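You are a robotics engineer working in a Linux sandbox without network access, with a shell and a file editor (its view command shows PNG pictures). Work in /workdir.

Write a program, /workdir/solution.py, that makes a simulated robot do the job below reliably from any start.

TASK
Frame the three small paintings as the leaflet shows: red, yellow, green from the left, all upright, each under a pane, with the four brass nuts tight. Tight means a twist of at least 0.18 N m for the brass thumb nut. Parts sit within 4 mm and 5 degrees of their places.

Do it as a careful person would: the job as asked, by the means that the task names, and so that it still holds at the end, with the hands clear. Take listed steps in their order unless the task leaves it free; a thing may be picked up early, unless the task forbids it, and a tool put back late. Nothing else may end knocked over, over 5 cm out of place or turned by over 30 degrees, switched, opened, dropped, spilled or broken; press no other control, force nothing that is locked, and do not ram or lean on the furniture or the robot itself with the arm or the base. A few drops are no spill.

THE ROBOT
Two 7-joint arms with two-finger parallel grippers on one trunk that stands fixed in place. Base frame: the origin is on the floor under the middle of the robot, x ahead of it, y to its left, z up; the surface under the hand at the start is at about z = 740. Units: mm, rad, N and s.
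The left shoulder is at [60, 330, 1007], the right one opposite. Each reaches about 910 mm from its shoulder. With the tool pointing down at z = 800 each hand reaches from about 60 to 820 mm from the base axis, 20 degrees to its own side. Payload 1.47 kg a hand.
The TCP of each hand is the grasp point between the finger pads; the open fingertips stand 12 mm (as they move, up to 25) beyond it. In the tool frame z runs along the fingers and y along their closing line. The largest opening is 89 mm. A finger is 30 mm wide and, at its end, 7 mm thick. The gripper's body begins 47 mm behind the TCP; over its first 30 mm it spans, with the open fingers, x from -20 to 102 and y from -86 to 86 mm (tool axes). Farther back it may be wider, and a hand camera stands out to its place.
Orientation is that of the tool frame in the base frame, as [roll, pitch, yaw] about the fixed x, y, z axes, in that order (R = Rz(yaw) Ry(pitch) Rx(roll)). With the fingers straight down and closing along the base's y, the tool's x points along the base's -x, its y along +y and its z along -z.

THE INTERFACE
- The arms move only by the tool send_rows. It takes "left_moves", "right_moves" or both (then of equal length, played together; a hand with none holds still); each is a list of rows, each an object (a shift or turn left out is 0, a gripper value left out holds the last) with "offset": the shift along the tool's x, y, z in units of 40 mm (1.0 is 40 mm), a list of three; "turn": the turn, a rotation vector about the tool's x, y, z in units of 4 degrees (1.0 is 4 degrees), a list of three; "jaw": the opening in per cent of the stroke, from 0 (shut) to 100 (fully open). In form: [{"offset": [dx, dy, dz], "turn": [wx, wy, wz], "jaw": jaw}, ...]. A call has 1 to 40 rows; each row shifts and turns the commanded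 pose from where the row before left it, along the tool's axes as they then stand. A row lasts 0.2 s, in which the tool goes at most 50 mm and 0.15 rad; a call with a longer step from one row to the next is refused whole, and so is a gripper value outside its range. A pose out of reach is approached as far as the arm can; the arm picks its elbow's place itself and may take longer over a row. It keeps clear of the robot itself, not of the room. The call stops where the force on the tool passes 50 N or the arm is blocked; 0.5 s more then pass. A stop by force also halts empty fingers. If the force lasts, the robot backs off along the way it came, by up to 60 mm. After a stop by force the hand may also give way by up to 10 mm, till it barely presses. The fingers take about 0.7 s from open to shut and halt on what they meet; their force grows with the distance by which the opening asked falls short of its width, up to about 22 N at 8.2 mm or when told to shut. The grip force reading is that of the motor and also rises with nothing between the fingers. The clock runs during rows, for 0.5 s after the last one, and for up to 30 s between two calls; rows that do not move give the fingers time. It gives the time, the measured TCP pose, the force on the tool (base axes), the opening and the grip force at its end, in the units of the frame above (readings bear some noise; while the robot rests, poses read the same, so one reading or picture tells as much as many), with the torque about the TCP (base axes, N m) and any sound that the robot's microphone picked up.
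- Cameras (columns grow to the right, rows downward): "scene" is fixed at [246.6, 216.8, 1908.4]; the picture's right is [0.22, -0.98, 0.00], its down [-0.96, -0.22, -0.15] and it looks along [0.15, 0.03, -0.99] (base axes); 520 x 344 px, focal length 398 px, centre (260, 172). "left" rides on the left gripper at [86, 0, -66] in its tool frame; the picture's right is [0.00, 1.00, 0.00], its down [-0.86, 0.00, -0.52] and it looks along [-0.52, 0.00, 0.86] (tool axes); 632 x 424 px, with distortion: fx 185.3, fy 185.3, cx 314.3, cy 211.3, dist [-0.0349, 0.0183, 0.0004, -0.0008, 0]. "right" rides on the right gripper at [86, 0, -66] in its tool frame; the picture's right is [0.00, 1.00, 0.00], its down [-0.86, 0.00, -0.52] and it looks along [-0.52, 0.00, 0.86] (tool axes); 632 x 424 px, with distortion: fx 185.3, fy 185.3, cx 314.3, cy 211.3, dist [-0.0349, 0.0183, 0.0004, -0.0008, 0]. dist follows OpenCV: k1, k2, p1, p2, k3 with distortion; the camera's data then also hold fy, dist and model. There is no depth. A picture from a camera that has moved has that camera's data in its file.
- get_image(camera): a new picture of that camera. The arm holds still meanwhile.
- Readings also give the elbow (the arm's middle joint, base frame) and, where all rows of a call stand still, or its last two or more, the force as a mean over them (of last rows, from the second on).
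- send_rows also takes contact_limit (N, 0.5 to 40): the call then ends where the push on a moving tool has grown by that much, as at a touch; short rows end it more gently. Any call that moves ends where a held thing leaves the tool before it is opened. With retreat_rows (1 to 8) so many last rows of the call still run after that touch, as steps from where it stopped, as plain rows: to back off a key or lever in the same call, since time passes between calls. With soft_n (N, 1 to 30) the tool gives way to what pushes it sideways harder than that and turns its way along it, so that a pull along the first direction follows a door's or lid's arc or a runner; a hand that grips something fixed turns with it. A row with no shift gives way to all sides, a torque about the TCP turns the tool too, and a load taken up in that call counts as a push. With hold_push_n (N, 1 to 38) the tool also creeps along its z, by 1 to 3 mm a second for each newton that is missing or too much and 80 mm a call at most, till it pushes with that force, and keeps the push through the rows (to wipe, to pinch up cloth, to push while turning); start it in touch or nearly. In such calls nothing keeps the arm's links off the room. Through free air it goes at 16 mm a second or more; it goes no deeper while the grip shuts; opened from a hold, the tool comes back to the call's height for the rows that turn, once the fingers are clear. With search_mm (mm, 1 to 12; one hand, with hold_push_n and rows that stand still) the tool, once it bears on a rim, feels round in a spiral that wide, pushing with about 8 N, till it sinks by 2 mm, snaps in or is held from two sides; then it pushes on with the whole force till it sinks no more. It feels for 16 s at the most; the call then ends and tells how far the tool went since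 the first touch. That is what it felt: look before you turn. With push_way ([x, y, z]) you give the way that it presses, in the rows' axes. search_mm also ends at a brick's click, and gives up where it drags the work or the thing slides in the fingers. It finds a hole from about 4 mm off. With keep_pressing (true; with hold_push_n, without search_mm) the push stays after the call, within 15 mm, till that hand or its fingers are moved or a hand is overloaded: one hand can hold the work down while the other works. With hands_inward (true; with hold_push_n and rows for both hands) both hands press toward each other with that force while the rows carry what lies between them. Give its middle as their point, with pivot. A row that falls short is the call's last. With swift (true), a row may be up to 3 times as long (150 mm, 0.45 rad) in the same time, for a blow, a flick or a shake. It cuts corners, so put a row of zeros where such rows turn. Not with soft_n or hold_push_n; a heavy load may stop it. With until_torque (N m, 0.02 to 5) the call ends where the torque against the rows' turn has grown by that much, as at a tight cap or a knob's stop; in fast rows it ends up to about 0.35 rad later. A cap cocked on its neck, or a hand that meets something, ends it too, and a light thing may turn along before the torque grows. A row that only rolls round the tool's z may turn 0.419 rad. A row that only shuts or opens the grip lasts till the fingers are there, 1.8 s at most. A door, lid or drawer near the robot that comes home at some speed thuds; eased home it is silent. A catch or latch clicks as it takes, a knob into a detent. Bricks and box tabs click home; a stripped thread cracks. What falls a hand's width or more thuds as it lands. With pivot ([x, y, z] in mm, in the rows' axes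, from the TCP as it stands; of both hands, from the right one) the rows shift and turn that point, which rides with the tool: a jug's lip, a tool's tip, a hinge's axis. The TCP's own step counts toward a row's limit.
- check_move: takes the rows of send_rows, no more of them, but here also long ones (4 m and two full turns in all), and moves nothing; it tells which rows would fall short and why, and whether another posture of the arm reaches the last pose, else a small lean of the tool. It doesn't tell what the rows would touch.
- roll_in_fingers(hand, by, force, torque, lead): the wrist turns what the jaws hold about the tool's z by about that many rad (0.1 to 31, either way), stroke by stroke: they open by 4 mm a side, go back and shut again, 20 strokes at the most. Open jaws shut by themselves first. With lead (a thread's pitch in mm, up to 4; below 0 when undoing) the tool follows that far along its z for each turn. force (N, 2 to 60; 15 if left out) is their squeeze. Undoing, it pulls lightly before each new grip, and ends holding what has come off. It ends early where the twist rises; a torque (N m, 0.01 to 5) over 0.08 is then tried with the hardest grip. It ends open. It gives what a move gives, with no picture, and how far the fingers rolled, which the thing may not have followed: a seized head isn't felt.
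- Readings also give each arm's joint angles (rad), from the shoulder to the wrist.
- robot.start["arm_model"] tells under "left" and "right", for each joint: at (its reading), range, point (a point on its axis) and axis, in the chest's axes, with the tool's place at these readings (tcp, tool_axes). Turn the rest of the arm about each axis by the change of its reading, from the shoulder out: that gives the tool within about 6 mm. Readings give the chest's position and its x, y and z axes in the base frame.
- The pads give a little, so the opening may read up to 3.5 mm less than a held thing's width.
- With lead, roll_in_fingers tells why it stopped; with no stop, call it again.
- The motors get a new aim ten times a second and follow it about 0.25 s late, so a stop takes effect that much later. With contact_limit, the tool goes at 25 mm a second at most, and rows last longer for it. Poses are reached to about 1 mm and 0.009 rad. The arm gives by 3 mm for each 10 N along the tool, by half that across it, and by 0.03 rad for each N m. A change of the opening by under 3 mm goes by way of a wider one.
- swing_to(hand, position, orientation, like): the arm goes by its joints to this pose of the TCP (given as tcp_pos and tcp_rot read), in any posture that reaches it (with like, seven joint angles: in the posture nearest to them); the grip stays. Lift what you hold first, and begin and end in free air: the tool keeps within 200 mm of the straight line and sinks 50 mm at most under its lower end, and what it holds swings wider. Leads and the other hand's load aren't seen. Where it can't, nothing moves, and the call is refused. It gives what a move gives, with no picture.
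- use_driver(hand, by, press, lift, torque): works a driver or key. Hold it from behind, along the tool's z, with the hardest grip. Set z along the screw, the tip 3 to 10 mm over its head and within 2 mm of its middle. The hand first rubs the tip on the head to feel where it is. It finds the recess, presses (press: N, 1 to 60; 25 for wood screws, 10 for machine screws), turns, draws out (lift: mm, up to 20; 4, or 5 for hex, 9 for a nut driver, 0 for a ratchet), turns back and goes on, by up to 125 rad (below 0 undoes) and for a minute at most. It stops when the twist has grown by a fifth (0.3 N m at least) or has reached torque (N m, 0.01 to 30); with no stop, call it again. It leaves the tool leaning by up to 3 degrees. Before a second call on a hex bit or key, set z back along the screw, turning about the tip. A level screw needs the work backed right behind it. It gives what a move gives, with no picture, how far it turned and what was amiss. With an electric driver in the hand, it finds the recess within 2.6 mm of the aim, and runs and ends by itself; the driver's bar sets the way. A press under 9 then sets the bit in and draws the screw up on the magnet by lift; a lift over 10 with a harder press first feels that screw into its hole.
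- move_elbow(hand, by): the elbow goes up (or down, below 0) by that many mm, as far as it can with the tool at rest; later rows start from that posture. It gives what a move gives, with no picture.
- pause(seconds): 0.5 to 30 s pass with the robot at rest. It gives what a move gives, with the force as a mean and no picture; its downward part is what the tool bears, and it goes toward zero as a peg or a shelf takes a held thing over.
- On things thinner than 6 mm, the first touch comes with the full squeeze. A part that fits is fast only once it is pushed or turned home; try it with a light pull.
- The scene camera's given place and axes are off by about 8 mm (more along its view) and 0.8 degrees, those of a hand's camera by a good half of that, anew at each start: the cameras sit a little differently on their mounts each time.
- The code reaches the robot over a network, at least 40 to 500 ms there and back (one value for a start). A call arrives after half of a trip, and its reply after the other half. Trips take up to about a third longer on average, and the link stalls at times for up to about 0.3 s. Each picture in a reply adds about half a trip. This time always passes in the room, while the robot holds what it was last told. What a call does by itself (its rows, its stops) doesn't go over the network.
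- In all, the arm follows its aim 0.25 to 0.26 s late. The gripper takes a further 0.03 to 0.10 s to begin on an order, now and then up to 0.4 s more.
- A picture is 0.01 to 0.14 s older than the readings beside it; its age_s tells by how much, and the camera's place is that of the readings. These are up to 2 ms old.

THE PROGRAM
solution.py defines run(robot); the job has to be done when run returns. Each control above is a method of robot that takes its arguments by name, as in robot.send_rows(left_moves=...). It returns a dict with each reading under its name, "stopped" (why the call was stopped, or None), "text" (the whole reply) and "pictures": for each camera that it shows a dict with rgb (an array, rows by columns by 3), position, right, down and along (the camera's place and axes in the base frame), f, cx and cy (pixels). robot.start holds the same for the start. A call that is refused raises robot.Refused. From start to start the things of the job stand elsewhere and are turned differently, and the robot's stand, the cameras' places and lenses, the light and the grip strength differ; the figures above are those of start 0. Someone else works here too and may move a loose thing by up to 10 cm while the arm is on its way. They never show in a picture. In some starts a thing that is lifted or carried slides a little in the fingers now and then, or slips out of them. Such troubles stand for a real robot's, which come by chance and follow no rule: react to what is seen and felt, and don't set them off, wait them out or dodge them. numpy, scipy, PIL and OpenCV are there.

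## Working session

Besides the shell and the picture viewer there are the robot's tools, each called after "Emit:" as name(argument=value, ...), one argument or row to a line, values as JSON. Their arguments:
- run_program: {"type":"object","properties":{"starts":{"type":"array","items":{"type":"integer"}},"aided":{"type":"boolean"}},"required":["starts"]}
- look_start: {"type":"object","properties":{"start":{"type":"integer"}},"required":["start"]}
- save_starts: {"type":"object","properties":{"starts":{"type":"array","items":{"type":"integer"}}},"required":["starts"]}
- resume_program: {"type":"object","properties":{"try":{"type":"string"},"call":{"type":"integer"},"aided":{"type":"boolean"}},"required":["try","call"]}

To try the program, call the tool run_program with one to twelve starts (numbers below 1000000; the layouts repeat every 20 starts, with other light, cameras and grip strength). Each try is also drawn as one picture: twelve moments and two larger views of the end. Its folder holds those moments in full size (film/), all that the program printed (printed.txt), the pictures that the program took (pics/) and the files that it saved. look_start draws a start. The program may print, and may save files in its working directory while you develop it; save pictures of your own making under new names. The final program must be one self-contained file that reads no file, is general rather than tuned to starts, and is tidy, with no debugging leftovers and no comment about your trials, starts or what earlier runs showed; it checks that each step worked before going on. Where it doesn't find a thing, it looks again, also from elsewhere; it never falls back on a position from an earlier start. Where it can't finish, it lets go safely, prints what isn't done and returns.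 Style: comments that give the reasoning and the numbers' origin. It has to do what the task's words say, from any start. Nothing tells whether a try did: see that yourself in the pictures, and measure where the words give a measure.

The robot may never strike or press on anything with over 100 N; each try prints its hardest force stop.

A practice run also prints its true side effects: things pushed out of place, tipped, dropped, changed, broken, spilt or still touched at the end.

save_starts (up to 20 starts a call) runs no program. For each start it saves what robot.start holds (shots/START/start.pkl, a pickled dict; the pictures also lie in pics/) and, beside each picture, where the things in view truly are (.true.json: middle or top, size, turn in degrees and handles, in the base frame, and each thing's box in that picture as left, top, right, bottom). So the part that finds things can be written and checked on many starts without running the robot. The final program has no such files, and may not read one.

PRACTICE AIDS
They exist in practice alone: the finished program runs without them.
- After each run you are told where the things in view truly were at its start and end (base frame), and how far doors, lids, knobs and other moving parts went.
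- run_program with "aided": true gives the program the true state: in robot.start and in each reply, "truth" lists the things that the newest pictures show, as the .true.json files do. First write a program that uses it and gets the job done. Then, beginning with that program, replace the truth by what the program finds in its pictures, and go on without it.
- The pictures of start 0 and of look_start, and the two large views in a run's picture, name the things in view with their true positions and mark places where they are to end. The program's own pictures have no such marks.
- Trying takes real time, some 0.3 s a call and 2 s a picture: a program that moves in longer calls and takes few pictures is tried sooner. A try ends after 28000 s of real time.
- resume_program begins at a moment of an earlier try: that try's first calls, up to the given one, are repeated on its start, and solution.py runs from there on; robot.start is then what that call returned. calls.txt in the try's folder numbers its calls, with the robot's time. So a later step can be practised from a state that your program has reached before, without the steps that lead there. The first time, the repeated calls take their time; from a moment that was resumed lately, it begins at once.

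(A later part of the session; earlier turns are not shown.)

```bash
cd /workdir && cat src/a*.py src/b*.py
```

```text
"""Frames three small paintings in the leaflet's order: paintings, panes, mount, short rails, long rails, nuts.

Only the hand cameras are used. They find a part by its colour and outline, and then measure it by fitting
its edges in two close pictures. Each part is lowered into its seat with a light touch and is then felt to be
at the right height. A part that has fallen or been moved is looked for again, and one that only one arm can
reach is handed over by way of the table.
"""

import functools
import itertools

import cv2
import numpy as np
from scipy.spatial.transform import Rotation

TABLE = 740.0                # height of the table; the frame's own height is measured
UP = np.array([0.0, 0.0, 1.0])
DOWN = np.diag([-1.0, 1.0, -1.0, 1.0])     # tool pointing down, camera towards -x


class Trouble(Exception):
    """A step did not work; the text says which."""


# ---------------------------------------------------------------------------
# Poses: 4 x 4 matrices in mm; angles in degrees
# ---------------------------------------------------------------------------

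def pose(place=(0, 0, 0), yaw=0.0, tilt=(0, 0, 0)):
    """Turned by yaw about z, then by the rotation vector tilt, then put at place."""
    c, s = np.cos(np.radians(yaw)), np.sin(np.radians(yaw))
    result = np.eye(4)
    result[:3, :3] = cv2.Rodrigues(np.radians(tilt))[0] @ [[c, -s, 0], [s, c, 0], [0, 0, 1]]
    result[:3, 3] = place
    return result


def inverse(matrix):
    return np.linalg.inv(matrix)


def apply(matrix, points):
    return np.asarray(points, float) @ matrix[:3, :3].T + matrix[:3, 3]


def relative(matrix, points):
    """Points in the axes of a pose."""
    return (np.asarray(points, float) - matrix[:3, 3]) @ matrix[:3, :3]


def turn_of(matrix):
    return np.degrees(Rotation.from_matrix(matrix[:3, :3]).as_rotvec())


def tilt_of(matrix):
    """The rotation vector that leans the upright onto the pose's z axis."""
    axis = np.array([-matrix[1, 2], matrix[0, 2], 0.0])
    size = np.linalg.norm(axis)
    return axis * np.degrees(np.arctan2(size, matrix[2, 2])) / max(size, 1e-9)


def yaw_of(matrix):
    return np.degrees(np.arctan2(matrix[1, 0] - matrix[0, 1], matrix[0, 0] + matrix[1, 1]))


def lean_of(matrix):
    return np.degrees(np.arccos(np.clip(matrix[2, 2], -1, 1)))


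def apart(a, b):
    """Level distance between two poses."""
    return np.linalg.norm(a[:2, 3] - b[:2, 3])


def unit(vectors):
    return vectors / np.maximum(np.linalg.norm(vectors, axis=-1, keepdims=True), 1e-9)


def ramp(value, zero, one):
    return np.clip((value - zero) / (one - zero), 0, 1)


def box(length, width, bottom, top, x=0.0, y=0.0):
    return np.array([[x - length / 2, y - width / 2, bottom], [x + length / 2, y + width / 2, top]])


def corners(where, solid):
    return apply(where, list(itertools.product(*solid.T)))


def clearance(points, where, solids):
    """The least distance of the points from boxes; below zero by as much as one lies under a box's top."""
    local = relative(where, points)[:, None]
    low, high = np.reshape(solids, (-1, 2, 3)).transpose(1, 0, 2)
    outside = np.linalg.norm(np.maximum(np.maximum(low - local, local - high), 0), axis=2)
    return np.where(outside > 0, outside, local[..., 2] - high[:, 2]).min()


def rays_hit(eye, points, boxes, reach):
    """Which rays from eye through points meet a box within reach times the point's distance."""
    way = points - eye
    way = np.where(abs(way) < 1e-9, 1e-9, way)
    hit = np.zeros(len(points), bool)
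    for low, high in boxes:
        a, b = (low - eye) / way, (high - eye) / way
        enter, leave = np.minimum(a, b).max(1), np.maximum(a, b).min(1)
        hit |= (enter < leave) & (enter < reach) & (leave > 0)
    return hit
# ---------------------------------------------------------------------------
# The parts. Each has its origin in the middle of its underside. Sizes were
# measured with the hand cameras; every fit of the kit has 1 mm of play.
# ---------------------------------------------------------------------------

PITCH = 82.0                 # between pockets, and between the mount's windows
STUDS = [(x, y) for x in (-133.0, 133.0) for y in (-60.0, 60.0)]
POCKET_FLOOR, FRAME_TOP, MOUNT_TOP, RAIL_TOP, STUD_TOP = 14.0, 24.0, 28.0, 42.0, 50.0
# The frame back as boxes: its floor, the walls along and between the pockets, and the studs.
# Those are made thick, so that none passes between the points that stand for a finger.
FRAME_SOLIDS = ([box(290, 144, 0, POCKET_FLOOR)] + [box(290, 33, 0, FRAME_TOP, 0, y) for y in (-55.5, 55.5)]
                + [box(width, 78, 0, FRAME_TOP, x) for x, width in ((-127, 36), (-41, 28), (41, 28), (127, 36))]
                + [box(12, 12, 0, STUD_TOP, x, y) for x, y in STUDS])
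# The leaflet is an A3 card that leans back; its origin is the middle of its foot. The box is
# 10 mm too large each way, and thick enough to take in the stand behind the card.
LEAFLET, LEAFLET_LEAN = box(60, 440, -10, 307, x=30), 30.0

# How an edge of each material shows: weights on log (R, G, B), and by how much that sum is
# at least higher on the material than on what may lie behind it. Brass is yellow, or glares white.
# A pane is clear; only its side faces show, as teal lines.
CONTRAST = {'dark': [((0, -1.5, 1), 0.15)], 'ivory': [((0, 0, 1), 0.12)], 'print': [((0, 0, -1), 0.30)],
            'wood': [((1, -1, 0), 0.10)], 'brass': [((0, 1, -1), 0.25), ((1, 0, 0), 0.35)],
            'bore': [((0, 1, 0), 0.25)], 'crease': [((1, 0, 0), 0.15)],
            'seam': [((-1, 0, 0), 0.08)], 'teal': [((-1, 1, 0), 0.015)]}
LINES = 'seam', 'teal'       # these show as thin lines, the others as steps
# The colours that an edge cannot be told from: a rail does not show against another, and a pane's side would
# pass for another's.
ALIKE = {'wood': ('wood', 'brass'), 'bore': ('wood', 'brass'), 'teal': ('teal',)}


class Edges:
    """Points on edges of one material, with the edge's direction and its two faces' normals."""

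    def __init__(self, material, samples, solids=()):
        self.material, self.solids = material, solids
        self.point, self.along, self.face, self.other = (np.array(a, float) for a in zip(*samples))

    def shifted(self, by):
        return Edges(self.material, zip(self.point + by, self.along, self.face, self.other))


def rectangle(length, width, z, x=0.0, face=1, hollow=False, step=5.0):
    """Samples round the rim of a top (face 1) or underside (-1), short of the corners."""
    for axis, sign in itertools.product((0, 1), (-1, 1)):
        normal, along = np.eye(3)[axis] * sign, np.eye(3)[1 - axis]
        half, span = (length, width)[axis] / 2, (length, width)[1 - axis] / 2 - 2.5
        for t in np.linspace(-span, span, max(5, int(2 * span / step))):
            yield normal * half + along * t + (x, 0, z), along, face * UP, -normal if hollow else normal


def circle(radius, z, x=0.0, face=1, hollow=False, count=16):
    for angle in np.arange(count) * 2 * np.pi / count:
        normal = np.array([np.cos(angle), np.sin(angle), 0])
        yield normal * radius + (x, 0, z), np.cross(UP, normal), face * UP, -normal if hollow else normal


def cylinder_side(radius, heights, count=24):
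    """Lines up a cylinder's side; in each view two of them are its outline."""
    half = pose(yaw=180 / count)[:3, :3]
    for z in heights:
        for point, _, _, normal in circle(radius, z, count=count):
            yield point, UP, half @ normal, half.T @ normal


def block(solid):
    """Samples on the twelve edges of a box that is centred on the z axis."""
    (_, _, bottom), (x, y, top) = solid
    yield from rectangle(2 * x, 2 * y, top)
    yield from rectangle(2 * x, 2 * y, bottom, face=-1)
    for i, j, z in itertools.product((-1, 1), (-1, 1), np.linspace(bottom + 2, top - 2, 2)):
        yield (i * x, j * y, z), UP, (i, 0, 0), (0, j, 0)


def stud_edges(bottom):
    """A stud as far as it stands out above the given height, up to where its point tapers."""
    top = STUD_TOP - 1.8
    return Edges('brass', [*circle(2.9, top), *cylinder_side(2.9, np.arange(top - 0.7, bottom + 1, -1.5))])


class Shape:
    """What is known of a kind of part.

    edges   what a pose is fitted to
    colour, stencil   the map and the pattern (+1 on the part, -1 off it) that it is searched with
    turns   the yaws that leave it the same
    holds   ways to grip it: (x, y, yaw of the tool, width)
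    depth   how far below its top the fingertips go
    """

    def __init__(self, name, size, edges, colour, stencil, turns=(0, 180), holds=(), depth=0.0):
        self.name, self.size, self.edges = name, np.array(size, float), edges
        self.colour, self.stencil = colour, stencil
        self.turns, self.holds, self.depth = turns, holds, depth
        self.solid, self.middle = box(size[0], size[1], 0, size[2]), pose(size[2] / 2 * UP)
        # What it hides of other things, with a margin for its pose: a pane, only what is in line with its sides.
        self.blinds = [self.solid + [[-2], [2]]]
        if colour == 'teal':
            self.blinds = [box(7, 83, -1, 5, x=x) for x in (-26, 26)] + [box(59, 7, -1, 5, y=y) for y in (-38, 38)]
        # The points that it can stand on.
        self.hull = np.vstack([e.point for e in edges]) if colour == 'brass' else corners(np.eye(4), self.solid)
        # A rail's edges are best seen from both its long sides, and the others' from both their ends.
        self.view_yaw = 0 if colour == 'wood' else 90
        # The stencil's score that is worth a close look, and the share of the edges that must be found then.
        # A chair or the table's edge gives a rail up to a half of both, a tray's blocks a pane nearly as much.
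        self.likely, self.least = {'wood': (0.6, 0.6), 'teal': (0.48, 0.55)}.get(colour, (0.3, 0.45))
        # About how high its top is, on the table, a tray or a tray's blocks.
        self.height = TABLE + (11 if colour == 'teal' else 17)


def within(x, y, length, width):
    return (abs(x) <= length / 2) & (abs(y) <= width / 2)


def in_windows(x, y, length, width):
    return sum(within(x - k * PITCH, y, length, width) for k in (-1, 0, 1)) > 0


def patch(length, width):
    """A filled oblong in a clear border, whose ends count as much as its sides."""
    return lambda x, y: (1.0 * within(x, y, length - 4, width - 4)
                         - within(x, abs(y) - width / 2 - 7, length, 8) / length * width
                         - within(abs(x) - length / 2 - 7, y, 8, width))


def frame_shape():
    # Pockets 54 x 78, joined by a channel 28 wide that breaks their long sides.
    pockets = [[s for s in rectangle(54, 78, FRAME_TOP, k * PITCH, hollow=True) if abs(s[0][1]) > 16]
               for k in (-1, 0, 1)]
    edges = [Edges('dark', samples) for samples in (rectangle(290, 144, FRAME_TOP), *pockets)]
    return Shape('frame back', (290, 144, FRAME_TOP), edges, 'dark',
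                 lambda x, y: (1.0 * (within(x, y, 286, 140) & ~in_windows(x, y, 58, 82) & (abs(y) > 16))
                               - in_windows(x, y, 48, 72) - (within(x, y, 322, 176) & ~within(x, y, 302, 156))),
                 holds=[(k * PITCH, y, 0, 33) for k in (-1, 0, 1) for y in (-55.5, 55.5)], depth=7)


def mount_shape():
    windows = [s for k in (-1, 0, 1) for s in rectangle(46, 70, 4, k * PITCH, hollow=True)]
    # The stencil leaves out the border, so that it also fits once the rails cover that.
    return Shape('window mount', (290, 144, 4), [Edges('ivory', [*rectangle(290, 144, 4), *windows])], 'ivory',
                 lambda x, y: 1.0 * (within(x, y, 238, 92) & ~in_windows(x, y, 50, 74)) - in_windows(x, y, 42, 66),
                 holds=[(x, y, 90, 36) for y in (0, -15, 15) for x in (-41, 41)], depth=4.8)


# A pad begins 3 mm above the fingertip, so a plate must be gripped deeper than that.
PLATE_HOLDS = [(0, y, 90, 52) for y in (0, -10, 10, -20, 20)] + [(x, 0, 0, 76) for x in (0, -10, 10)]


def painting_shape(colour):
    # The print inside the white border shows from every side and on every ground.
    edges = Edges('print', rectangle(47.8, 71.8, 6, step=3))
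    return Shape(colour + ' painting', (52, 76, 6), [edges], colour, patch(48, 72), (0,), PLATE_HOLDS, 4.2)


def pane_shape():
    return Shape('pane', (52, 76, 4), [Edges('teal', rectangle(52, 76, 2, step=3))], 'teal',
                 lambda x, y: (1.0 * (within(x, y, 54, 78) & ~within(x, y, 49, 73))
                               - (within(x, y, 42, 66) | within(x, y, 70, 94) & ~within(x, y, 62, 86))),
                 holds=PLATE_HOLDS, depth=4.2)


def rail_shape(name, length, hole, tongue, holds):
    """Rails meet in half laps: tongues 25 long and 7 thick, below (0) or on top (7)."""
    slab, body = box(length, 24, tongue, tongue + 7), box(length - 50, 24, 7 - tongue, 14 - tongue)
    outline = [s for solid in (slab, body) for s in block(solid)
               if s[0][2] != 7 or abs(s[0][0]) > length / 2 - 24]
    holes = [s for x in (-hole, hole) for s in circle(4, tongue + 7, x, hollow=True)]
    # The outline hardly changes as a rail rolls; the crease between its lit top and its dim side does.
    creases = [s for s in rectangle(length - 50 * (tongue == 0), 24, 14) if s[3][1]]
    edges = [Edges('wood', outline, (slab, body)), Edges('bore', holes), Edges('crease', creases)]
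    if tongue:
        # A dark groove across the top marks where a tongue begins, whatever lies behind the rail.
        edges.append(Edges('seam', [s for s in rectangle(length - 50, 24, 14, step=2) if s[3][0]]))
    return Shape(name, (length, 24, 14), edges, 'wood', patch(length, 26),
                 holds=[(x, 0, 0, 24) for x in holds], depth=10.5)


def nut_shape():
    """A knurled head 10 high on a collar 4 high."""
    head = [*circle(12.2, 13.9, count=24), *circle(12.8, 4, face=-1, count=24), *cylinder_side(12.6, (6, 9, 12))]
    disc = [box(24, 9, 4, 14), box(9, 24, 4, 14), box(18, 18, 4, 14)]
    edges = [Edges('brass', head, [box(13, 13, 0, 3)]), Edges('brass', circle(9.2, 0, face=-1), disc),
             Edges('bore', [*circle(3.3, 14, hollow=True), *circle(3.3, 0, face=-1, hollow=True)])]
    # The fingers are wider than a nut, so one that lies against a rail can only be taken off their middle.
    holds = [(0, 0, yaw, 26) for yaw in range(0, 180, 30)]
    holds += [(8, 0, 0, 26), (-8, 0, 0, 26), (0, 8, 90, 26), (0, -8, 90, 26)]
    return Shape('nut', (26, 26, 14), edges, 'brass',
                 lambda x, y: 1.0 * (np.hypot(x, y) < 12) - (abs(np.hypot(x, y) - 21) < 3),
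                 range(0, 360, 30), holds, 10.5)


FRAME, MOUNT, PANE, NUT = frame_shape(), mount_shape(), pane_shape(), nut_shape()
PAINTINGS = [painting_shape(colour) for colour in ('red', 'yellow', 'green')]
SHORT_RAIL = rail_shape('short rail', 144, 60, 0, (0, -15, 15, -28, 28))
LONG_RAIL = rail_shape('long rail', 290, 133, 7, (-50, 50, -70, 70, -90, 90, 0))
```

```bash
cd /workdir && cat src/c*.py src/d*.py
```

```text
# ---------------------------------------------------------------------------
# Pictures
# ---------------------------------------------------------------------------

def fingertip(width):
    """How far the fingertips stand beyond the TCP: they swing on links 55 mm long."""
    return np.sqrt(55.0 ** 2 - (width / 2 - 8.9) ** 2) - 29.3


CENTRE = 0.3                 # px by which a picture's middle lies before the one that is given (measured)


class Camera:
    """A hand camera, with what has been learnt about how it really sits."""

    def __init__(self):
        self.correction = np.eye(4)      # in the camera's own axes
        self.offsets = []                # its given place less the one that follows from the tool's reading ...
        self.offset = None               # ... and their median
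        self.table = None                # the table's colour in its latest picture that showed enough of it


class View:
    """One picture of a hand camera."""

    def __init__(self, picture, camera, tool, width):
        self.camera, self.lens, self.width = camera, picture, width
        self.given = np.eye(4)
        axes = np.array([picture[k] for k in ('right', 'down', 'along')]).T
        self.given[:3, :3], self.given[:3, 3] = Rotation.from_matrix(axes).as_matrix(), picture['position']
        self.tool = tool
        camera.offsets.append(self.given[:3, 3] - apply(tool, (86.4, 0, -66.4)))
        camera.offset = np.median(camera.offsets, 0)
        # Blurred edges lie where they should if the grey values are raised to 1.5.
        self.image = (np.asarray(picture['rgb'], np.float32)[..., :3] / 255) ** 1.5
        self.free, self.colours = self.not_gripper(), None

    def maps(self):
        self.colours = self.colours or colour_maps(self)
        return self.colours

    def eye(self):
        """The camera's pose, in the frame of this hand's own readings."""
        eye = self.given @ self.camera.correction
        eye[:3, 3] -= self.camera.offset
        return eye

    def project(self, points):
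        local = relative(self.eye(), points)
        flat = (local[..., :2] / np.maximum(local[..., 2:], 1.0)).clip(-2.5, 2.5)
        x, y = flat[..., 0], flat[..., 1]
        k1, k2, p1, p2, k3 = self.lens['dist']
        r2 = x * x + y * y
        radial = 1 + r2 * (k1 + r2 * (k2 + r2 * k3))
        u = x * radial + 2 * p1 * x * y + p2 * (r2 + 2 * x * x)
        v = y * radial + 2 * p2 * x * y + p1 * (r2 + 2 * y * y)
        return np.stack([self.lens['f'] * u + self.lens['cx'] - CENTRE,
                         self.lens['fy'] * v + self.lens['cy'] - CENTRE], -1)

    def not_gripper(self):
        """Mask of the pixels that neither the fingers nor the gripper's body cover."""
        free = np.ones(self.image.shape[:2], np.uint8)
        half, tip = self.width / 2, fingertip(self.width)
        solids = [[(x, side * (half + y), z) for x in (-17, 17)
                   for y, z in ((0, tip), (9, tip), (0, tip - 48), (24, tip - 36), (50, tip - 70))]
                  for side in (-1, 1)]
        solids.append([(x, y, -43) for x in (-20, 42) for y in (-75, 75)])
        for solid in solids:
            outline = self.project(apply(self.tool, solid))
            cv2.fillConvexPoly(free, cv2.convexHull(outline.round().astype(np.int32)), 0)
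        free = cv2.erode(free, np.ones((7, 7), np.uint8), borderType=cv2.BORDER_CONSTANT, borderValue=0)
        return free.astype(np.float32)

    def sees(self, points):
        ahead = relative(self.eye(), points)[..., 2] > 20
        return ahead & (sample(self.free, self.project(points), cv2.INTER_NEAREST) > 0)


def sample(image, pixels, how=cv2.INTER_LINEAR):
    grid = pixels.astype(np.float32).reshape(len(pixels), -1, 2)
    return cv2.remap(image, grid, None, how).reshape(pixels.shape[:-1] + image.shape[2:])


def log_colour(values):
    """Log of the grey values; the small constant quiets the grain in the dark."""
    return np.log(np.maximum(values, 0) + 0.01) / 1.5


def trace(view, edges, where, radius, screens=()):
    """Look for edges up to radius mm beside where they should be, if the part's pose is `where`.

    Gives, for the points in view: the points, the picture's normals there, the pixels found, and
    which were found at all. screens are (pose, shape) of things that may stand in the way.
    """
    eye = view.eye()[:3, 3]
    local_eye = relative(where, eye)
    sight = unit(local_eye - edges.point)
    facing, other = (sight * edges.face).sum(1), (sight * edges.other).sum(1)
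    outward = edges.other
    if edges.material == 'teal':
        keep = abs(other) > 0.12                     # a side face seen edge on has no width
    elif edges.material in ('print', 'bore'):
        keep = facing > 0.2
    elif edges.material == 'seam':
        keep = facing > 0.7                          # a groove shows only from above
    elif edges.material == 'crease':
        keep = (facing > 0.2) & (other > 0.15)
    else:
        keep = (facing > 0.02) != (other > 0.02)     # on the outline one face shows and the other does not
        outward = edges.face + edges.other
        keep &= ~rays_hit(local_eye, edges.point + 0.5 * outward, edges.solids, np.inf)
    if edges.material == 'wood':
        keep &= sight[:, 2] > 0.5                    # at a glancing angle the varnish shows pale grey
    points = apply(where, edges.point)
    keep &= view.sees(points)
    for screen, shape in screens:
        # A screen that looks like the edge is as bad behind it as in front of it.
        reach = np.inf if shape.colour in ALIKE.get(edges.material, ()) else 1
        keep &= ~rays_hit(relative(screen, eye), relative(screen, points), shape.blinds, reach)
    if not keep.any():
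        return np.zeros((0, 3)), np.zeros((0, 2)), np.zeros((0, 2)), np.zeros(0, bool)
    points = points[keep]
    ways = np.array([0 * points, edges.along[keep], outward[keep]]) @ where[:3, :3].T
    pixels, along, outward = view.project(points + 0.1 * ways)
    along = unit(along - pixels)
    normal = along[:, ::-1] * (1, -1)
    normal *= np.where((normal * (outward - pixels)).sum(1) < 0, -1, 1)[:, None]

    # Colour profiles across the edge in half pixels, each the mean of three.
    limit = np.clip(radius * view.lens['f'] / np.linalg.norm(points - eye, axis=1), 1.5, 16)
    steps = np.arange(-np.ceil(limit.max()) - 4, np.ceil(limit.max()) + 4.1, 0.5)
    line = pixels[:, None] + normal[:, None] * steps[:, None]
    colour = sum(sample(view.image, line + k * along[:, None], cv2.INTER_CUBIC) for k in (-1, 0, 1)) / 3
    value = log_colour(colour) @ np.array([np.divide(*way) for way in CONTRAST[edges.material]]).T

    def beside(values, by):
        return np.roll(values, -by, 1)

    if edges.material in LINES:
        value = sum(beside(value[..., 0], by) for by in range(-2, 3)) / 5
        strength = value - (beside(value, -7) + beside(value, 7)) / 2
        contrast = value - np.maximum(beside(value, -7), beside(value, 7))
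    else:
        strength = np.linalg.norm(beside(colour, 1) - beside(colour, -1), axis=2)
        contrast = (beside(value, -3) - beside(value, 3)).max(2)
    before, after = beside(strength, -1), beside(strength, 1)
    peak = (strength >= before) & (strength > after) & (contrast > 1) & (abs(steps) <= limit[:, None])
    score = peak * np.sqrt(abs(strength)) * ramp(contrast, 0, 3) / (1 + (steps / limit[:, None]) ** 2)
    best = (np.arange(len(points)), score.argmax(1))
    bend = before[best] - 2 * strength[best] + after[best]
    found = steps[best[1]] + 0.25 * (before[best] - after[best]) / np.minimum(bend, -1e-9)
    good = score[best] > 0
    # It says nothing against a pane if a side that is seen within 20 degrees of edge on does not show.
    counted = good | (edges.material != 'teal') | (abs(other[keep]) > 0.35)
    return points[counted], normal[counted], (pixels + normal * found[:, None])[counted], good[counted]


def misfit(view, points, normal, found):
    """How many pixels the points lie beside their edges, and how that changes as they move."""
    errors = ((view.project(points + 0.01 * np.eye(4, 3, -1)[:, None]) - found) * normal).sum(2)
    return errors[0], (errors[1:] - errors[0]).T * 100


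def leverage(slope, points, about):
    """The change of the misfit with a shift (mm) and turn (degrees) of the points in the axes of `about`."""
    moment = np.cross(points - about[:3, 3], slope)
    return np.hstack([slope @ about[:3, :3], np.radians(moment @ about[:3, :3])])


def nudged(where, step):
    return where @ pose(step[:3], tilt=step[3:])


# How far a pose is believed beforehand: shifts in mm and turns in degrees, in the part's axes.
LOOSE = (10, 10, 6, 15, 15, 10)
LEVEL = (10, 10, 6, 0.01, 0.01, 10)
SLIDING = (10, 10, 0.01, 0.01, 0.01, 10)
SEATED = (1.5, 1.5, 0.5, 0.01, 0.01, 0.5)


class Fit:
    """A pose that is being fitted to edges.

    seen, count, support   how many edge points are in view, how many of them agree, and the share of those
    """

    def __init__(self, edges, where, belief, screens=()):
        self.edges, self.start, self.belief, self.screens = edges, where, np.array(belief, float), screens
        self.pose, self.seen, self.count, self.support = where, 0, 0, 0.0


def refine(fits, views, radii=(6, 4, 2.5, 1.5, 1.0), camera=None):
    """Move the fits onto the edges in the views, searching ever closer.

    With a camera given, how it sits on the hand is fitted along with them.
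    """
    size = 6 * len(fits) + 6
    for radius in radii:
        traces, totals = [], np.zeros(len(fits))
        for (k, fit), view in itertools.product(enumerate(fits), views):
            parts = [trace(view, edges, fit.pose, radius, fit.screens) for edges in fit.edges]
            points, normal, found, good = (np.concatenate(column) for column in zip(*parts))
            totals[k] += len(points)
            if good.any():
                traces.append((k, view, relative(fit.pose, points[good]), normal[good], found[good]))
        for _ in range(3):
            matrix, vector, agreeing = np.zeros((size, size)), np.zeros(size), np.zeros(len(fits))
            for k, view, local, normal, found in traces:
                points = apply(fits[k].pose, local)
                error, slope = misfit(view, points, normal, found)
                rows = np.zeros((len(points), size))
                rows[:, 6 * k:6 * k + 6] = leverage(slope, points, fits[k].pose)
                if camera:
                    rows[:, -6:] = -leverage(slope, points, view.eye())
                # Each point counts as good to half a pixel; stray ones hardly count.
                weight = 4 / (1 + (error / (0.35 * radius)) ** 2)
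                matrix += rows.T @ (rows * weight[:, None])
                vector -= rows.T @ (error * weight)
                agreeing[k] += (abs(error) < 0.7).sum()
            # The mount of a camera is off by some 5 mm and half a degree.
            drift = [inverse(fit.start) @ fit.pose for fit in fits] + [camera.correction if camera else np.eye(4)]
            belief = np.concatenate([fit.belief for fit in fits] + [(5, 5, 5, 0.5, 0.5, 0.5)])
            matrix += np.diag(belief ** -2.0)
            vector -= np.concatenate([np.r_[d[:3, 3], turn_of(d)] for d in drift]) / belief ** 2
            step = np.linalg.solve(matrix, vector)
            for k, fit in enumerate(fits):
                fit.pose = nudged(fit.pose, step[6 * k:6 * k + 6])
            if camera:
                camera.correction = nudged(camera.correction, step[-6:])
    for fit, seen, count in zip(fits, totals, agreeing):
        fit.seen, fit.count, fit.support = seen, count, count / max(seen, 1)
    return fits[0]


def support(edges, where, view):
    """The share of a part's edge points in one view that lie on edges."""
    return refine([Fit(edges, where, [0.01] * 6)], [view], (1.0,)).support
# ---------------------------------------------------------------------------
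# Searching: colour maps, laid out as seen from above, and matched with stencils
# ---------------------------------------------------------------------------

def colour_maps(view):
    """For each material, how much each pixel looks like it (0 to 1).

    Colours are log ratios to the green table's, which takes out the light and the camera's cast.
    """
    logs = log_colour(cv2.GaussianBlur(view.image, (0, 0), 0.6))
    colour = np.dstack([logs[..., 1], logs[..., 0] - logs[..., 1], logs[..., 2] - logs[..., 1]])
    light, red, blue = colour.transpose(2, 0, 1)
    table = (abs((red + blue) / 2 + 0.185) < 0.115) & (abs(red - blue) < 0.45) & (light > -1.15) & (view.free > 0)
    if table.sum() > 4000 or view.camera.table is None:
        view.camera.table = np.median(colour[table] if table.any() else colour.reshape(-1, 3), 0)
    light, red, blue = (colour - view.camera.table).astype(np.float32).transpose(2, 0, 1)
    grey, warm = (red + blue) / 2, red - blue
    lines = cv2.morphologyEx(-red, cv2.MORPH_TOPHAT, np.ones((11, 11), np.uint8))
    return {
        'table': ramp(abs(grey), 0.07, 0.035) * ramp(abs(warm), 0.2, 0.12) * ramp(light, -0.9, -0.7),
        'dark': ramp(light, -0.15, -0.4) * ramp(grey, 0.04, 0.08) * ramp(warm, 0.25, 0.12),
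        'ivory': ramp(light, -0.05, 0.15) * ramp(grey, 0.02, 0.05) * ramp(warm, 0.3, 0.2),
        'wood': ramp(red, 0.2, 0.3) * ramp(red, 0.75, 0.6) * ramp(blue, -0.45, -0.3) * ramp(light, 0.3, 0.1),
        'brass': ramp(blue, -0.3, -0.55) * ramp(red, 0.08, 0.18),
        'red': ramp(red, 0.45, 0.62) * ramp(light, -1.1, -0.9),
        'yellow': ramp(blue, -0.4, -0.7) * ramp(red, 0.0, 0.1) * ramp(red, 0.6, 0.45),
        'green': ramp(red, 0.0, -0.12) * ramp(blue, -0.15, -0.35),
        'teal': ramp(lines, 0.015, 0.06) * ramp(blue, -0.25, -0.1) * ramp(red, 0.25, 0.15),
    }


class Sheet:
    """A piece of a level plane, in square cells, and where the views show them.

    Left out is what a view shows in front of the leaflet, beyond the rim of the table, or where it
    shows one of the known things (each given by its corners).
    """

    def __init__(self, views, low, high, height, step, leaflet=None, rim=None, known=()):
        self.views, self.step, self.low, self.height = views, step, np.array(low[:2], float), height
        xs, ys = (np.arange(low[i], high[i], step) for i in (0, 1))
        self.points = np.stack(np.broadcast_arrays(xs[:, None], ys[None], height), -1).astype(float)
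        self.pixels, self.weights = [view.project(self.points) for view in views], []
        for view in views:
            eye = view.eye()[:3, 3]
            seen = view.sees(self.points)
            if leaflet is not None:
                hidden = rays_hit(relative(leaflet, eye), relative(leaflet, self.points.reshape(-1, 3)), [LEAFLET], 1)
                seen &= ~hidden.reshape(seen.shape)
            if rim is not None:
                seen &= self.shadow(eye, np.c_[rim, np.full(len(rim), TABLE)])
            for points in known:
                seen &= ~self.shadow(eye, points)
            # The nearest, steepest view counts most.
            self.weights.append(seen * ((eye[2] - height) / np.linalg.norm(self.points - eye, axis=2)) ** 8)

    def shadow(self, eye, points):
        """The cells that are in line with a convex thing, seen from the eye."""
        return self.polygon(eye + (points - eye) * (eye[2] - self.height) / (eye[2] - points[:, 2:]))

    def layers(self, colour):
        return [sample(view.maps()[colour], pixels) * (weight > 0)
                for view, pixels, weight in zip(self.views, self.pixels, self.weights)]

    def blend(self, colour):
        total = sum(layer * weight for layer, weight in zip(self.layers(colour), self.weights))
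        return (total / np.maximum(sum(self.weights), 1e-12)).astype(np.float32)

    def cells(self, points):
        """Points as OpenCV wants them for drawing on a layer."""
        return ((np.asarray(points)[:, :2] - self.low) / self.step)[:, ::-1].round().astype(np.int32)

    def at(self, layer, point):
        return layer[tuple(np.clip(self.cells([point])[0, ::-1], 0, np.array(layer.shape) - 1))]

    def polygon(self, points):
        mask = np.zeros(self.points.shape[:2], np.uint8)
        return cv2.fillConvexPoly(mask, cv2.convexHull(self.cells(points)), 1) > 0

    def match(self, layers, stencil, size, yaws):
        """For each cell the best score of the stencil centred there, and the yaw it had.

        The score is a layer's mean on the stencil's plus side less that on its minus side. The best
        layer counts in full, and a second one that agrees with it adds a little.
        """
        count = int(size / self.step) + 1
        x, y = np.mgrid[-count:count + 1, -count:count + 1] * self.step
        best, best_yaw = np.full(layers[0].shape, -np.inf), np.zeros(layers[0].shape)
        for yaw in yaws:
            c, s = np.cos(np.radians(yaw)), np.sin(np.radians(yaw))
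            kernel = stencil(c * x + s * y, c * y - s * x)
            plus, minus = np.maximum(kernel, 0), np.maximum(-kernel, 0)
            kernel = (plus / plus.sum() - minus / max(minus.sum(), 1)).astype(np.float32)
            scores = np.sort([cv2.filter2D(layer.astype(np.float32), -1, kernel, borderType=cv2.BORDER_CONSTANT)
                              for layer in layers], 0)
            score = scores[-1] + 0.3 * np.maximum(scores[-2:-1], 0).sum(0)
            best_yaw[score > best] = yaw
            best = np.maximum(best, score)
        return best, best_yaw


def candidates(shape, sheet, count):
    """The likeliest level poses of a shape on the sheet, best first, with their scores."""
    reach = np.hypot(*shape.size[:2]) / 2
    # Yaws so close that the corners are at most 2.5 mm, or a fortieth of the length, off.
    yaws = [0] if shape is NUT else np.arange(-90, 90, np.degrees(max(4, reach / 20) / reach))
    # Glare hides a nut or a pane's sides in some views, and the thin lines of two views do not coincide.
    layers = sheet.layers(shape.colour) if shape in (NUT, PANE) else [sheet.blend(shape.colour)]
    score, yaw = sheet.match(layers, shape.stencil, reach + 24, yaws)
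    for _ in range(count):
        cell = np.unravel_index(score.argmax(), score.shape)
        where = pose(sheet.points[cell] - shape.size[2] * UP, yaw[cell])
        yield score[cell], where
        score[sheet.polygon(corners(where, shape.solid * (1.6, 1.6, 1)))] = -np.inf


def find_leaflet(views, frame):
    """The leaflet's pose, from its foot: paper behind a line, the table before it and beside it."""
    far = corners(frame, FRAME.solid)[:, 0].max()
    sheet = Sheet(views, (far - 100, -450), (far + 350, 800), TABLE + 4, 2.0)
    paper = sheet.blend('ivory') - sheet.blend('table') - sheet.blend('dark') / 2

    def foot(x, y):
        return (1.0 * within(x - 8, y, 14, 416) - within(x + 8, y, 14, 416)
                - 4.0 * within(x - 6, abs(y) - 232, 12, 24))

    score, yaw = sheet.match([paper], foot, 250, np.arange(-20, 20.1, 1.0))
    score[sheet.points[..., 0] < far - 30] = -np.inf
    cell = np.unravel_index(score.argmax(), score.shape)
    return pose(sheet.points[cell], yaw[cell]) @ pose(tilt=(0, LEAFLET_LEAN, 0))


def bare_table(sheet):
    """Where some view sees the table itself; specks and scribbles on it are passed over."""
    bare = (np.max(sheet.layers('table'), 0) > 0.5).astype(np.uint8)
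    for operation, size in ((cv2.MORPH_OPEN, 2), (cv2.MORPH_CLOSE, 5), (cv2.MORPH_OPEN, 5)):
        bare = cv2.morphologyEx(bare, operation, np.ones((size, size), np.uint8))
    return bare
```

```bash
cd /workdir && cat src/e*.py
```

```text
# ---------------------------------------------------------------------------
# One arm
# ---------------------------------------------------------------------------

STROKE = 88.7
SAFE = TABLE + 70            # nothing on the table is higher than a nut resting on a stud (63)
GUARD = 8.0                  # N at which a move below that height ends: far above the sensor's noise
# From the arm's model: the wrist's bending joint lies behind the TCP and beside the tool's axis.
# Upper arm and forearm are cranked: their lengths from joint to joint, and their cranks in rad.
WRIST_BACK, WRIST_ASIDE = 247.0, 76.0
UPPER_ARM, FOREARM = (297.7, 0.177), (351.2, 0.223)
REACH = 636.0                # the two are 649 together; the rest is kept to correct with
WRIST_RANGE = 140.0          # the last joint ends at 175, and the elbow's swing takes up to 30 of that


def tool_pose(place, yaw, tilt=(0, 0, 0)):
    """The tool pointing down; at yaw 0 its camera is towards -x, at 180 towards +x."""
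    return pose(place, yaw, tilt) @ DOWN


def jaw_row(opening):
    return {'jaw': min(100.0, 100 * opening / STROKE)}


def finger_points(width):
    """Points on the outside of both fingers and their links, in the tool's axes."""
    tip = fingertip(width)
    return np.array([(x, side * (width / 2 + y), tip - back) for side in (-1, 1) for x in (-15, 0, 15)
                     for y, back in ((0, 0), (7, 0), (11, 15), (22, 33), (42, 60))])


def finger_ends(width):
    """The middles of the two fingertips as they come down beside something of this width."""
    return np.array([(0, side * (width / 2 + 10), fingertip(width)) for side in (-1, 1)])


# The camera's housing, the gripper's body, and the wrist, which matters when the tool leans far.
BODY_POINTS = np.array([(x, side * y, z) for side in (-1, 1) for x, y, z in (
    (104, 24, -47), (104, 24, -90), (45, 70, -90), (-40, 70, -90), (-50, 45, -170), (-120, 45, -WRIST_BACK))])


class Hand:
    """Every move is worked out from the measured pose, so the arm's errors do not add up."""

    def __init__(self, robot, side):
        self.robot, self.side, self.reply = robot, side, robot.start
        self.outward = 1 if side == 'left' else -1
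        self.shoulder = np.array(robot.start['chest position']) + (60, 330 * self.outward, 0)
        self.camera = Camera()
        self.part = None         # what it holds ...
        self.grip = None         # ... the way in which it meant to ...
        self.held = None         # ... the part's pose in the tool's axes ...
        self.grip_width = None   # ... and the opening that it read then

    def read(self, name):
        return self.reply[f'{self.side}_{name}']

    def tool(self):
        tool = pose(self.read('tcp_pos'))
        tool[:3, :3] = Rotation.from_euler('xyz', self.read('tcp_rot')).as_matrix()
        return tool

    def bearing(self, tool):
        x, y, _ = apply(tool, (0, 0, -WRIST_BACK)) - self.shoulder
        return np.degrees(np.arctan2(y, x))

    def wrist(self, tool):
        """About how far the last joint is from the middle of its range at this pose."""
        return (yaw_of(tool @ DOWN) - self.bearing(tool)) % 360 - 180

    def stretch(self, tool):
        """How far the forearm's end must be from the shoulder."""
        way = apply(tool, (0, 0, -WRIST_BACK)) - self.shoulder
        along = way @ tool[:3, 2]
        return np.hypot(np.linalg.norm(way - along * tool[:3, 2]) - WRIST_ASIDE, along)

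    def within_reach(self, tool):
        """The same pose, drawn towards the shoulder as far as it takes."""
        inward = unit((self.shoulder - tool[:3, 3]) * (1, 1, 0))
        for _ in range(200):
            if self.stretch(tool) <= REACH:
                break
            tool = pose(4 * inward) @ tool
        return tool

    def outline(self):
        """Points on the gripper and on what it holds, in the tool's axes."""
        points = [finger_points(self.read('width')), BODY_POINTS]
        if self.part:
            points.append(corners(self.held, self.part.shape.solid))
        return np.vstack(points)

    def line(self, start, goal, step=45.0, unwound=None):
        """Poses from start to goal, a row apart. The yaw goes the way that the last joint can."""
        yaws = [self.bearing(tool) + 180 + self.wrist(tool) for tool in (start, goal)]
        if unwound is not None:
            yaws[0] += 360 * np.round((unwound - self.wrist(start)) / 360)
        ends = np.array([np.r_[tool[:3, 3], yaw, tilt_of(tool @ DOWN)] for tool, yaw in zip((start, goal), yaws)])
        way = ends[1] - ends[0]
        count = int(max(np.linalg.norm(way[:3]) / step, (abs(way[3]) + np.linalg.norm(way[4:])) / 8)) + 1
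        return [tool_pose(at[:3], at[3], at[4:]) for at in np.linspace(*ends, count + 1)[1:]]

    def unwound_wrist(self):
        """wrist() as the arm stands; near half a turn only the joint's reading tells which way round it is."""
        wrist, joint = self.wrist(self.tool()), self.outward * np.degrees(self.read('joint angles')[6])
        return wrist + 360 * np.round((joint - wrist) / 360)

    def twist(self):
        """How far the upper arm is rolled out of the upright plane through shoulder and hand."""
        return abs(np.degrees(self.read('joint angles')[2]))

    def untwist(self):
        """Swing the elbow back into that plane; left to drift, it runs the first joint into its stop."""
        tool = self.tool()
        x, y, height = apply(tool, (0, 0, -WRIST_BACK)) - self.shoulder
        out = np.hypot(x, y) - WRIST_ASIDE
        (upper, upper_bend), (fore, fore_bend) = UPPER_ARM, FOREARM
        span = min(np.hypot(out, height), upper + fore - 1)
        inner = np.arccos((upper ** 2 + span ** 2 - fore ** 2) / (2 * upper * span))
        lift = np.arctan2(out, height) - inner - upper_bend
        bend = np.arccos((span ** 2 - upper ** 2 - fore ** 2) / (2 * upper * fore)) + upper_bend + fore_bend
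        roll = self.outward * np.radians(self.unwound_wrist())
        like = [-self.outward * np.arctan2(y, x), lift, 0, bend, 0, np.pi - lift - bend, roll]
        try:
            self.reply = self.robot.swing_to(
                hand=self.side, position=tool[:3, 3].tolist(), like=[float(angle) for angle in like],
                orientation=Rotation.from_matrix(tool[:3, :3]).as_euler('xyz').tolist())
        except self.robot.Refused:
            return               # the next journey tries again from another place
        self.check_hold()

    def send(self, rows, **options):
        """Play rows; tells whether they were stopped."""
        for first in range(0, len(rows), 40):
            self.reply = self.robot.send_rows(**{self.side + '_moves': rows[first:first + 40]}, **options)
            if self.reply['stopped']:
                break
        self.check_hold()
        return self.reply['stopped']

    def check_hold(self):
        stopped = self.reply['stopped']
        if self.part and ('left the tool' in (stopped or '') or self.read('width') < self.grip_width - 4):
            part, self.part = self.part, None
            part.falls_from(self.tool() @ self.held)
            raise Trouble(f'the {part.shape.name} slipped out of the {self.side} hand')

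    def follow(self, path, opening=None, rest=2, **options):
        """Go through poses that should be free. The arm creeps on for a while, hence the rows of rest."""
        rows, last = [], self.tool()
        for tool in path:
            step = inverse(last) @ tool
            rows.append({'offset': (step[:3, 3] / 40).tolist(), 'turn': (turn_of(step) / 4).tolist()})
            last = tool
        if opening is not None:
            rows[0].update(jaw_row(opening))
        if self.send(rows + [{}] * rest, **options):
            raise Trouble(f'the {self.side} hand met something on its way')
        if np.linalg.norm(self.tool()[:3, 3] - last[:3, 3]) > 15:
            raise Trouble(f'the {self.side} hand fell short of where it was sent')

    def go(self, goal, step=45.0, rest=2, **options):
        self.follow(self.line(self.tool(), goal, step), rest=rest, **options)

    def rise(self, by):
        if by > 0:
            self.go(pose(by * UP) @ self.tool(), step=15.0, rest=0)

    def back_off(self, by):
        self.go(self.tool() @ pose((0, 0, -by)), step=10.0, rest=0)

    def align(self, goal, points, level, height, tries=8, limit=GUARD):
        """Correct until the points (tool axes) are all where they should be, within these two tolerances.

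        Each move ends with a new error of its own, so only part of what is left is corrected.
        """
        for attempt in range(tries):
            tool = self.tool()
            miss = apply(goal, points) - apply(tool, points)
            worst = max(np.linalg.norm(miss[:, :2], axis=1).max() / level, abs(miss[:, 2].mean()) / height)
            if worst < 1 + attempt / tries:
                return
            error, gain = inverse(tool) @ goal, 0.9 if abs(miss).max() > 2.5 else 0.65
            self.follow([tool @ pose(gain * error[:3, 3], tilt=gain * turn_of(error))], rest=1, contact_limit=limit)

    def feel(self, way, force):
        """Move by way (base axes) until the push has grown by force; gives how much of it was left."""
        start, length = self.tool(), np.linalg.norm(way)
        count = int(length / (1.5 if length < 12 else 3.0)) + 1
        self.send([{'offset': (start[:3, :3].T @ way / count / 40).tolist()}] * count, contact_limit=force)
        return length - (self.tool()[:3, 3] - start[:3, 3]) @ way / length

    def jaw(self, opening):
        self.send([jaw_row(opening)])

    def release(self):
        """Open a little: the fingers are still beside the part, and maybe beside others."""
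        part, self.part = self.part, None
        part.pose, part.bumps = self.tool() @ self.held, []
        self.jaw(self.grip_width + 12)

    def tips(self, wider=0):
        """The height of the lowest fingertip, as it is or as it would be with a wider opening."""
        return apply(self.tool(), finger_points(self.read('width') + wider))[:, 2].min()

    def view(self):
        picture = self.robot.get_image(camera=self.side)['pictures'][self.side]
        return View(picture, self.camera, self.tool(), self.read('width'))
```

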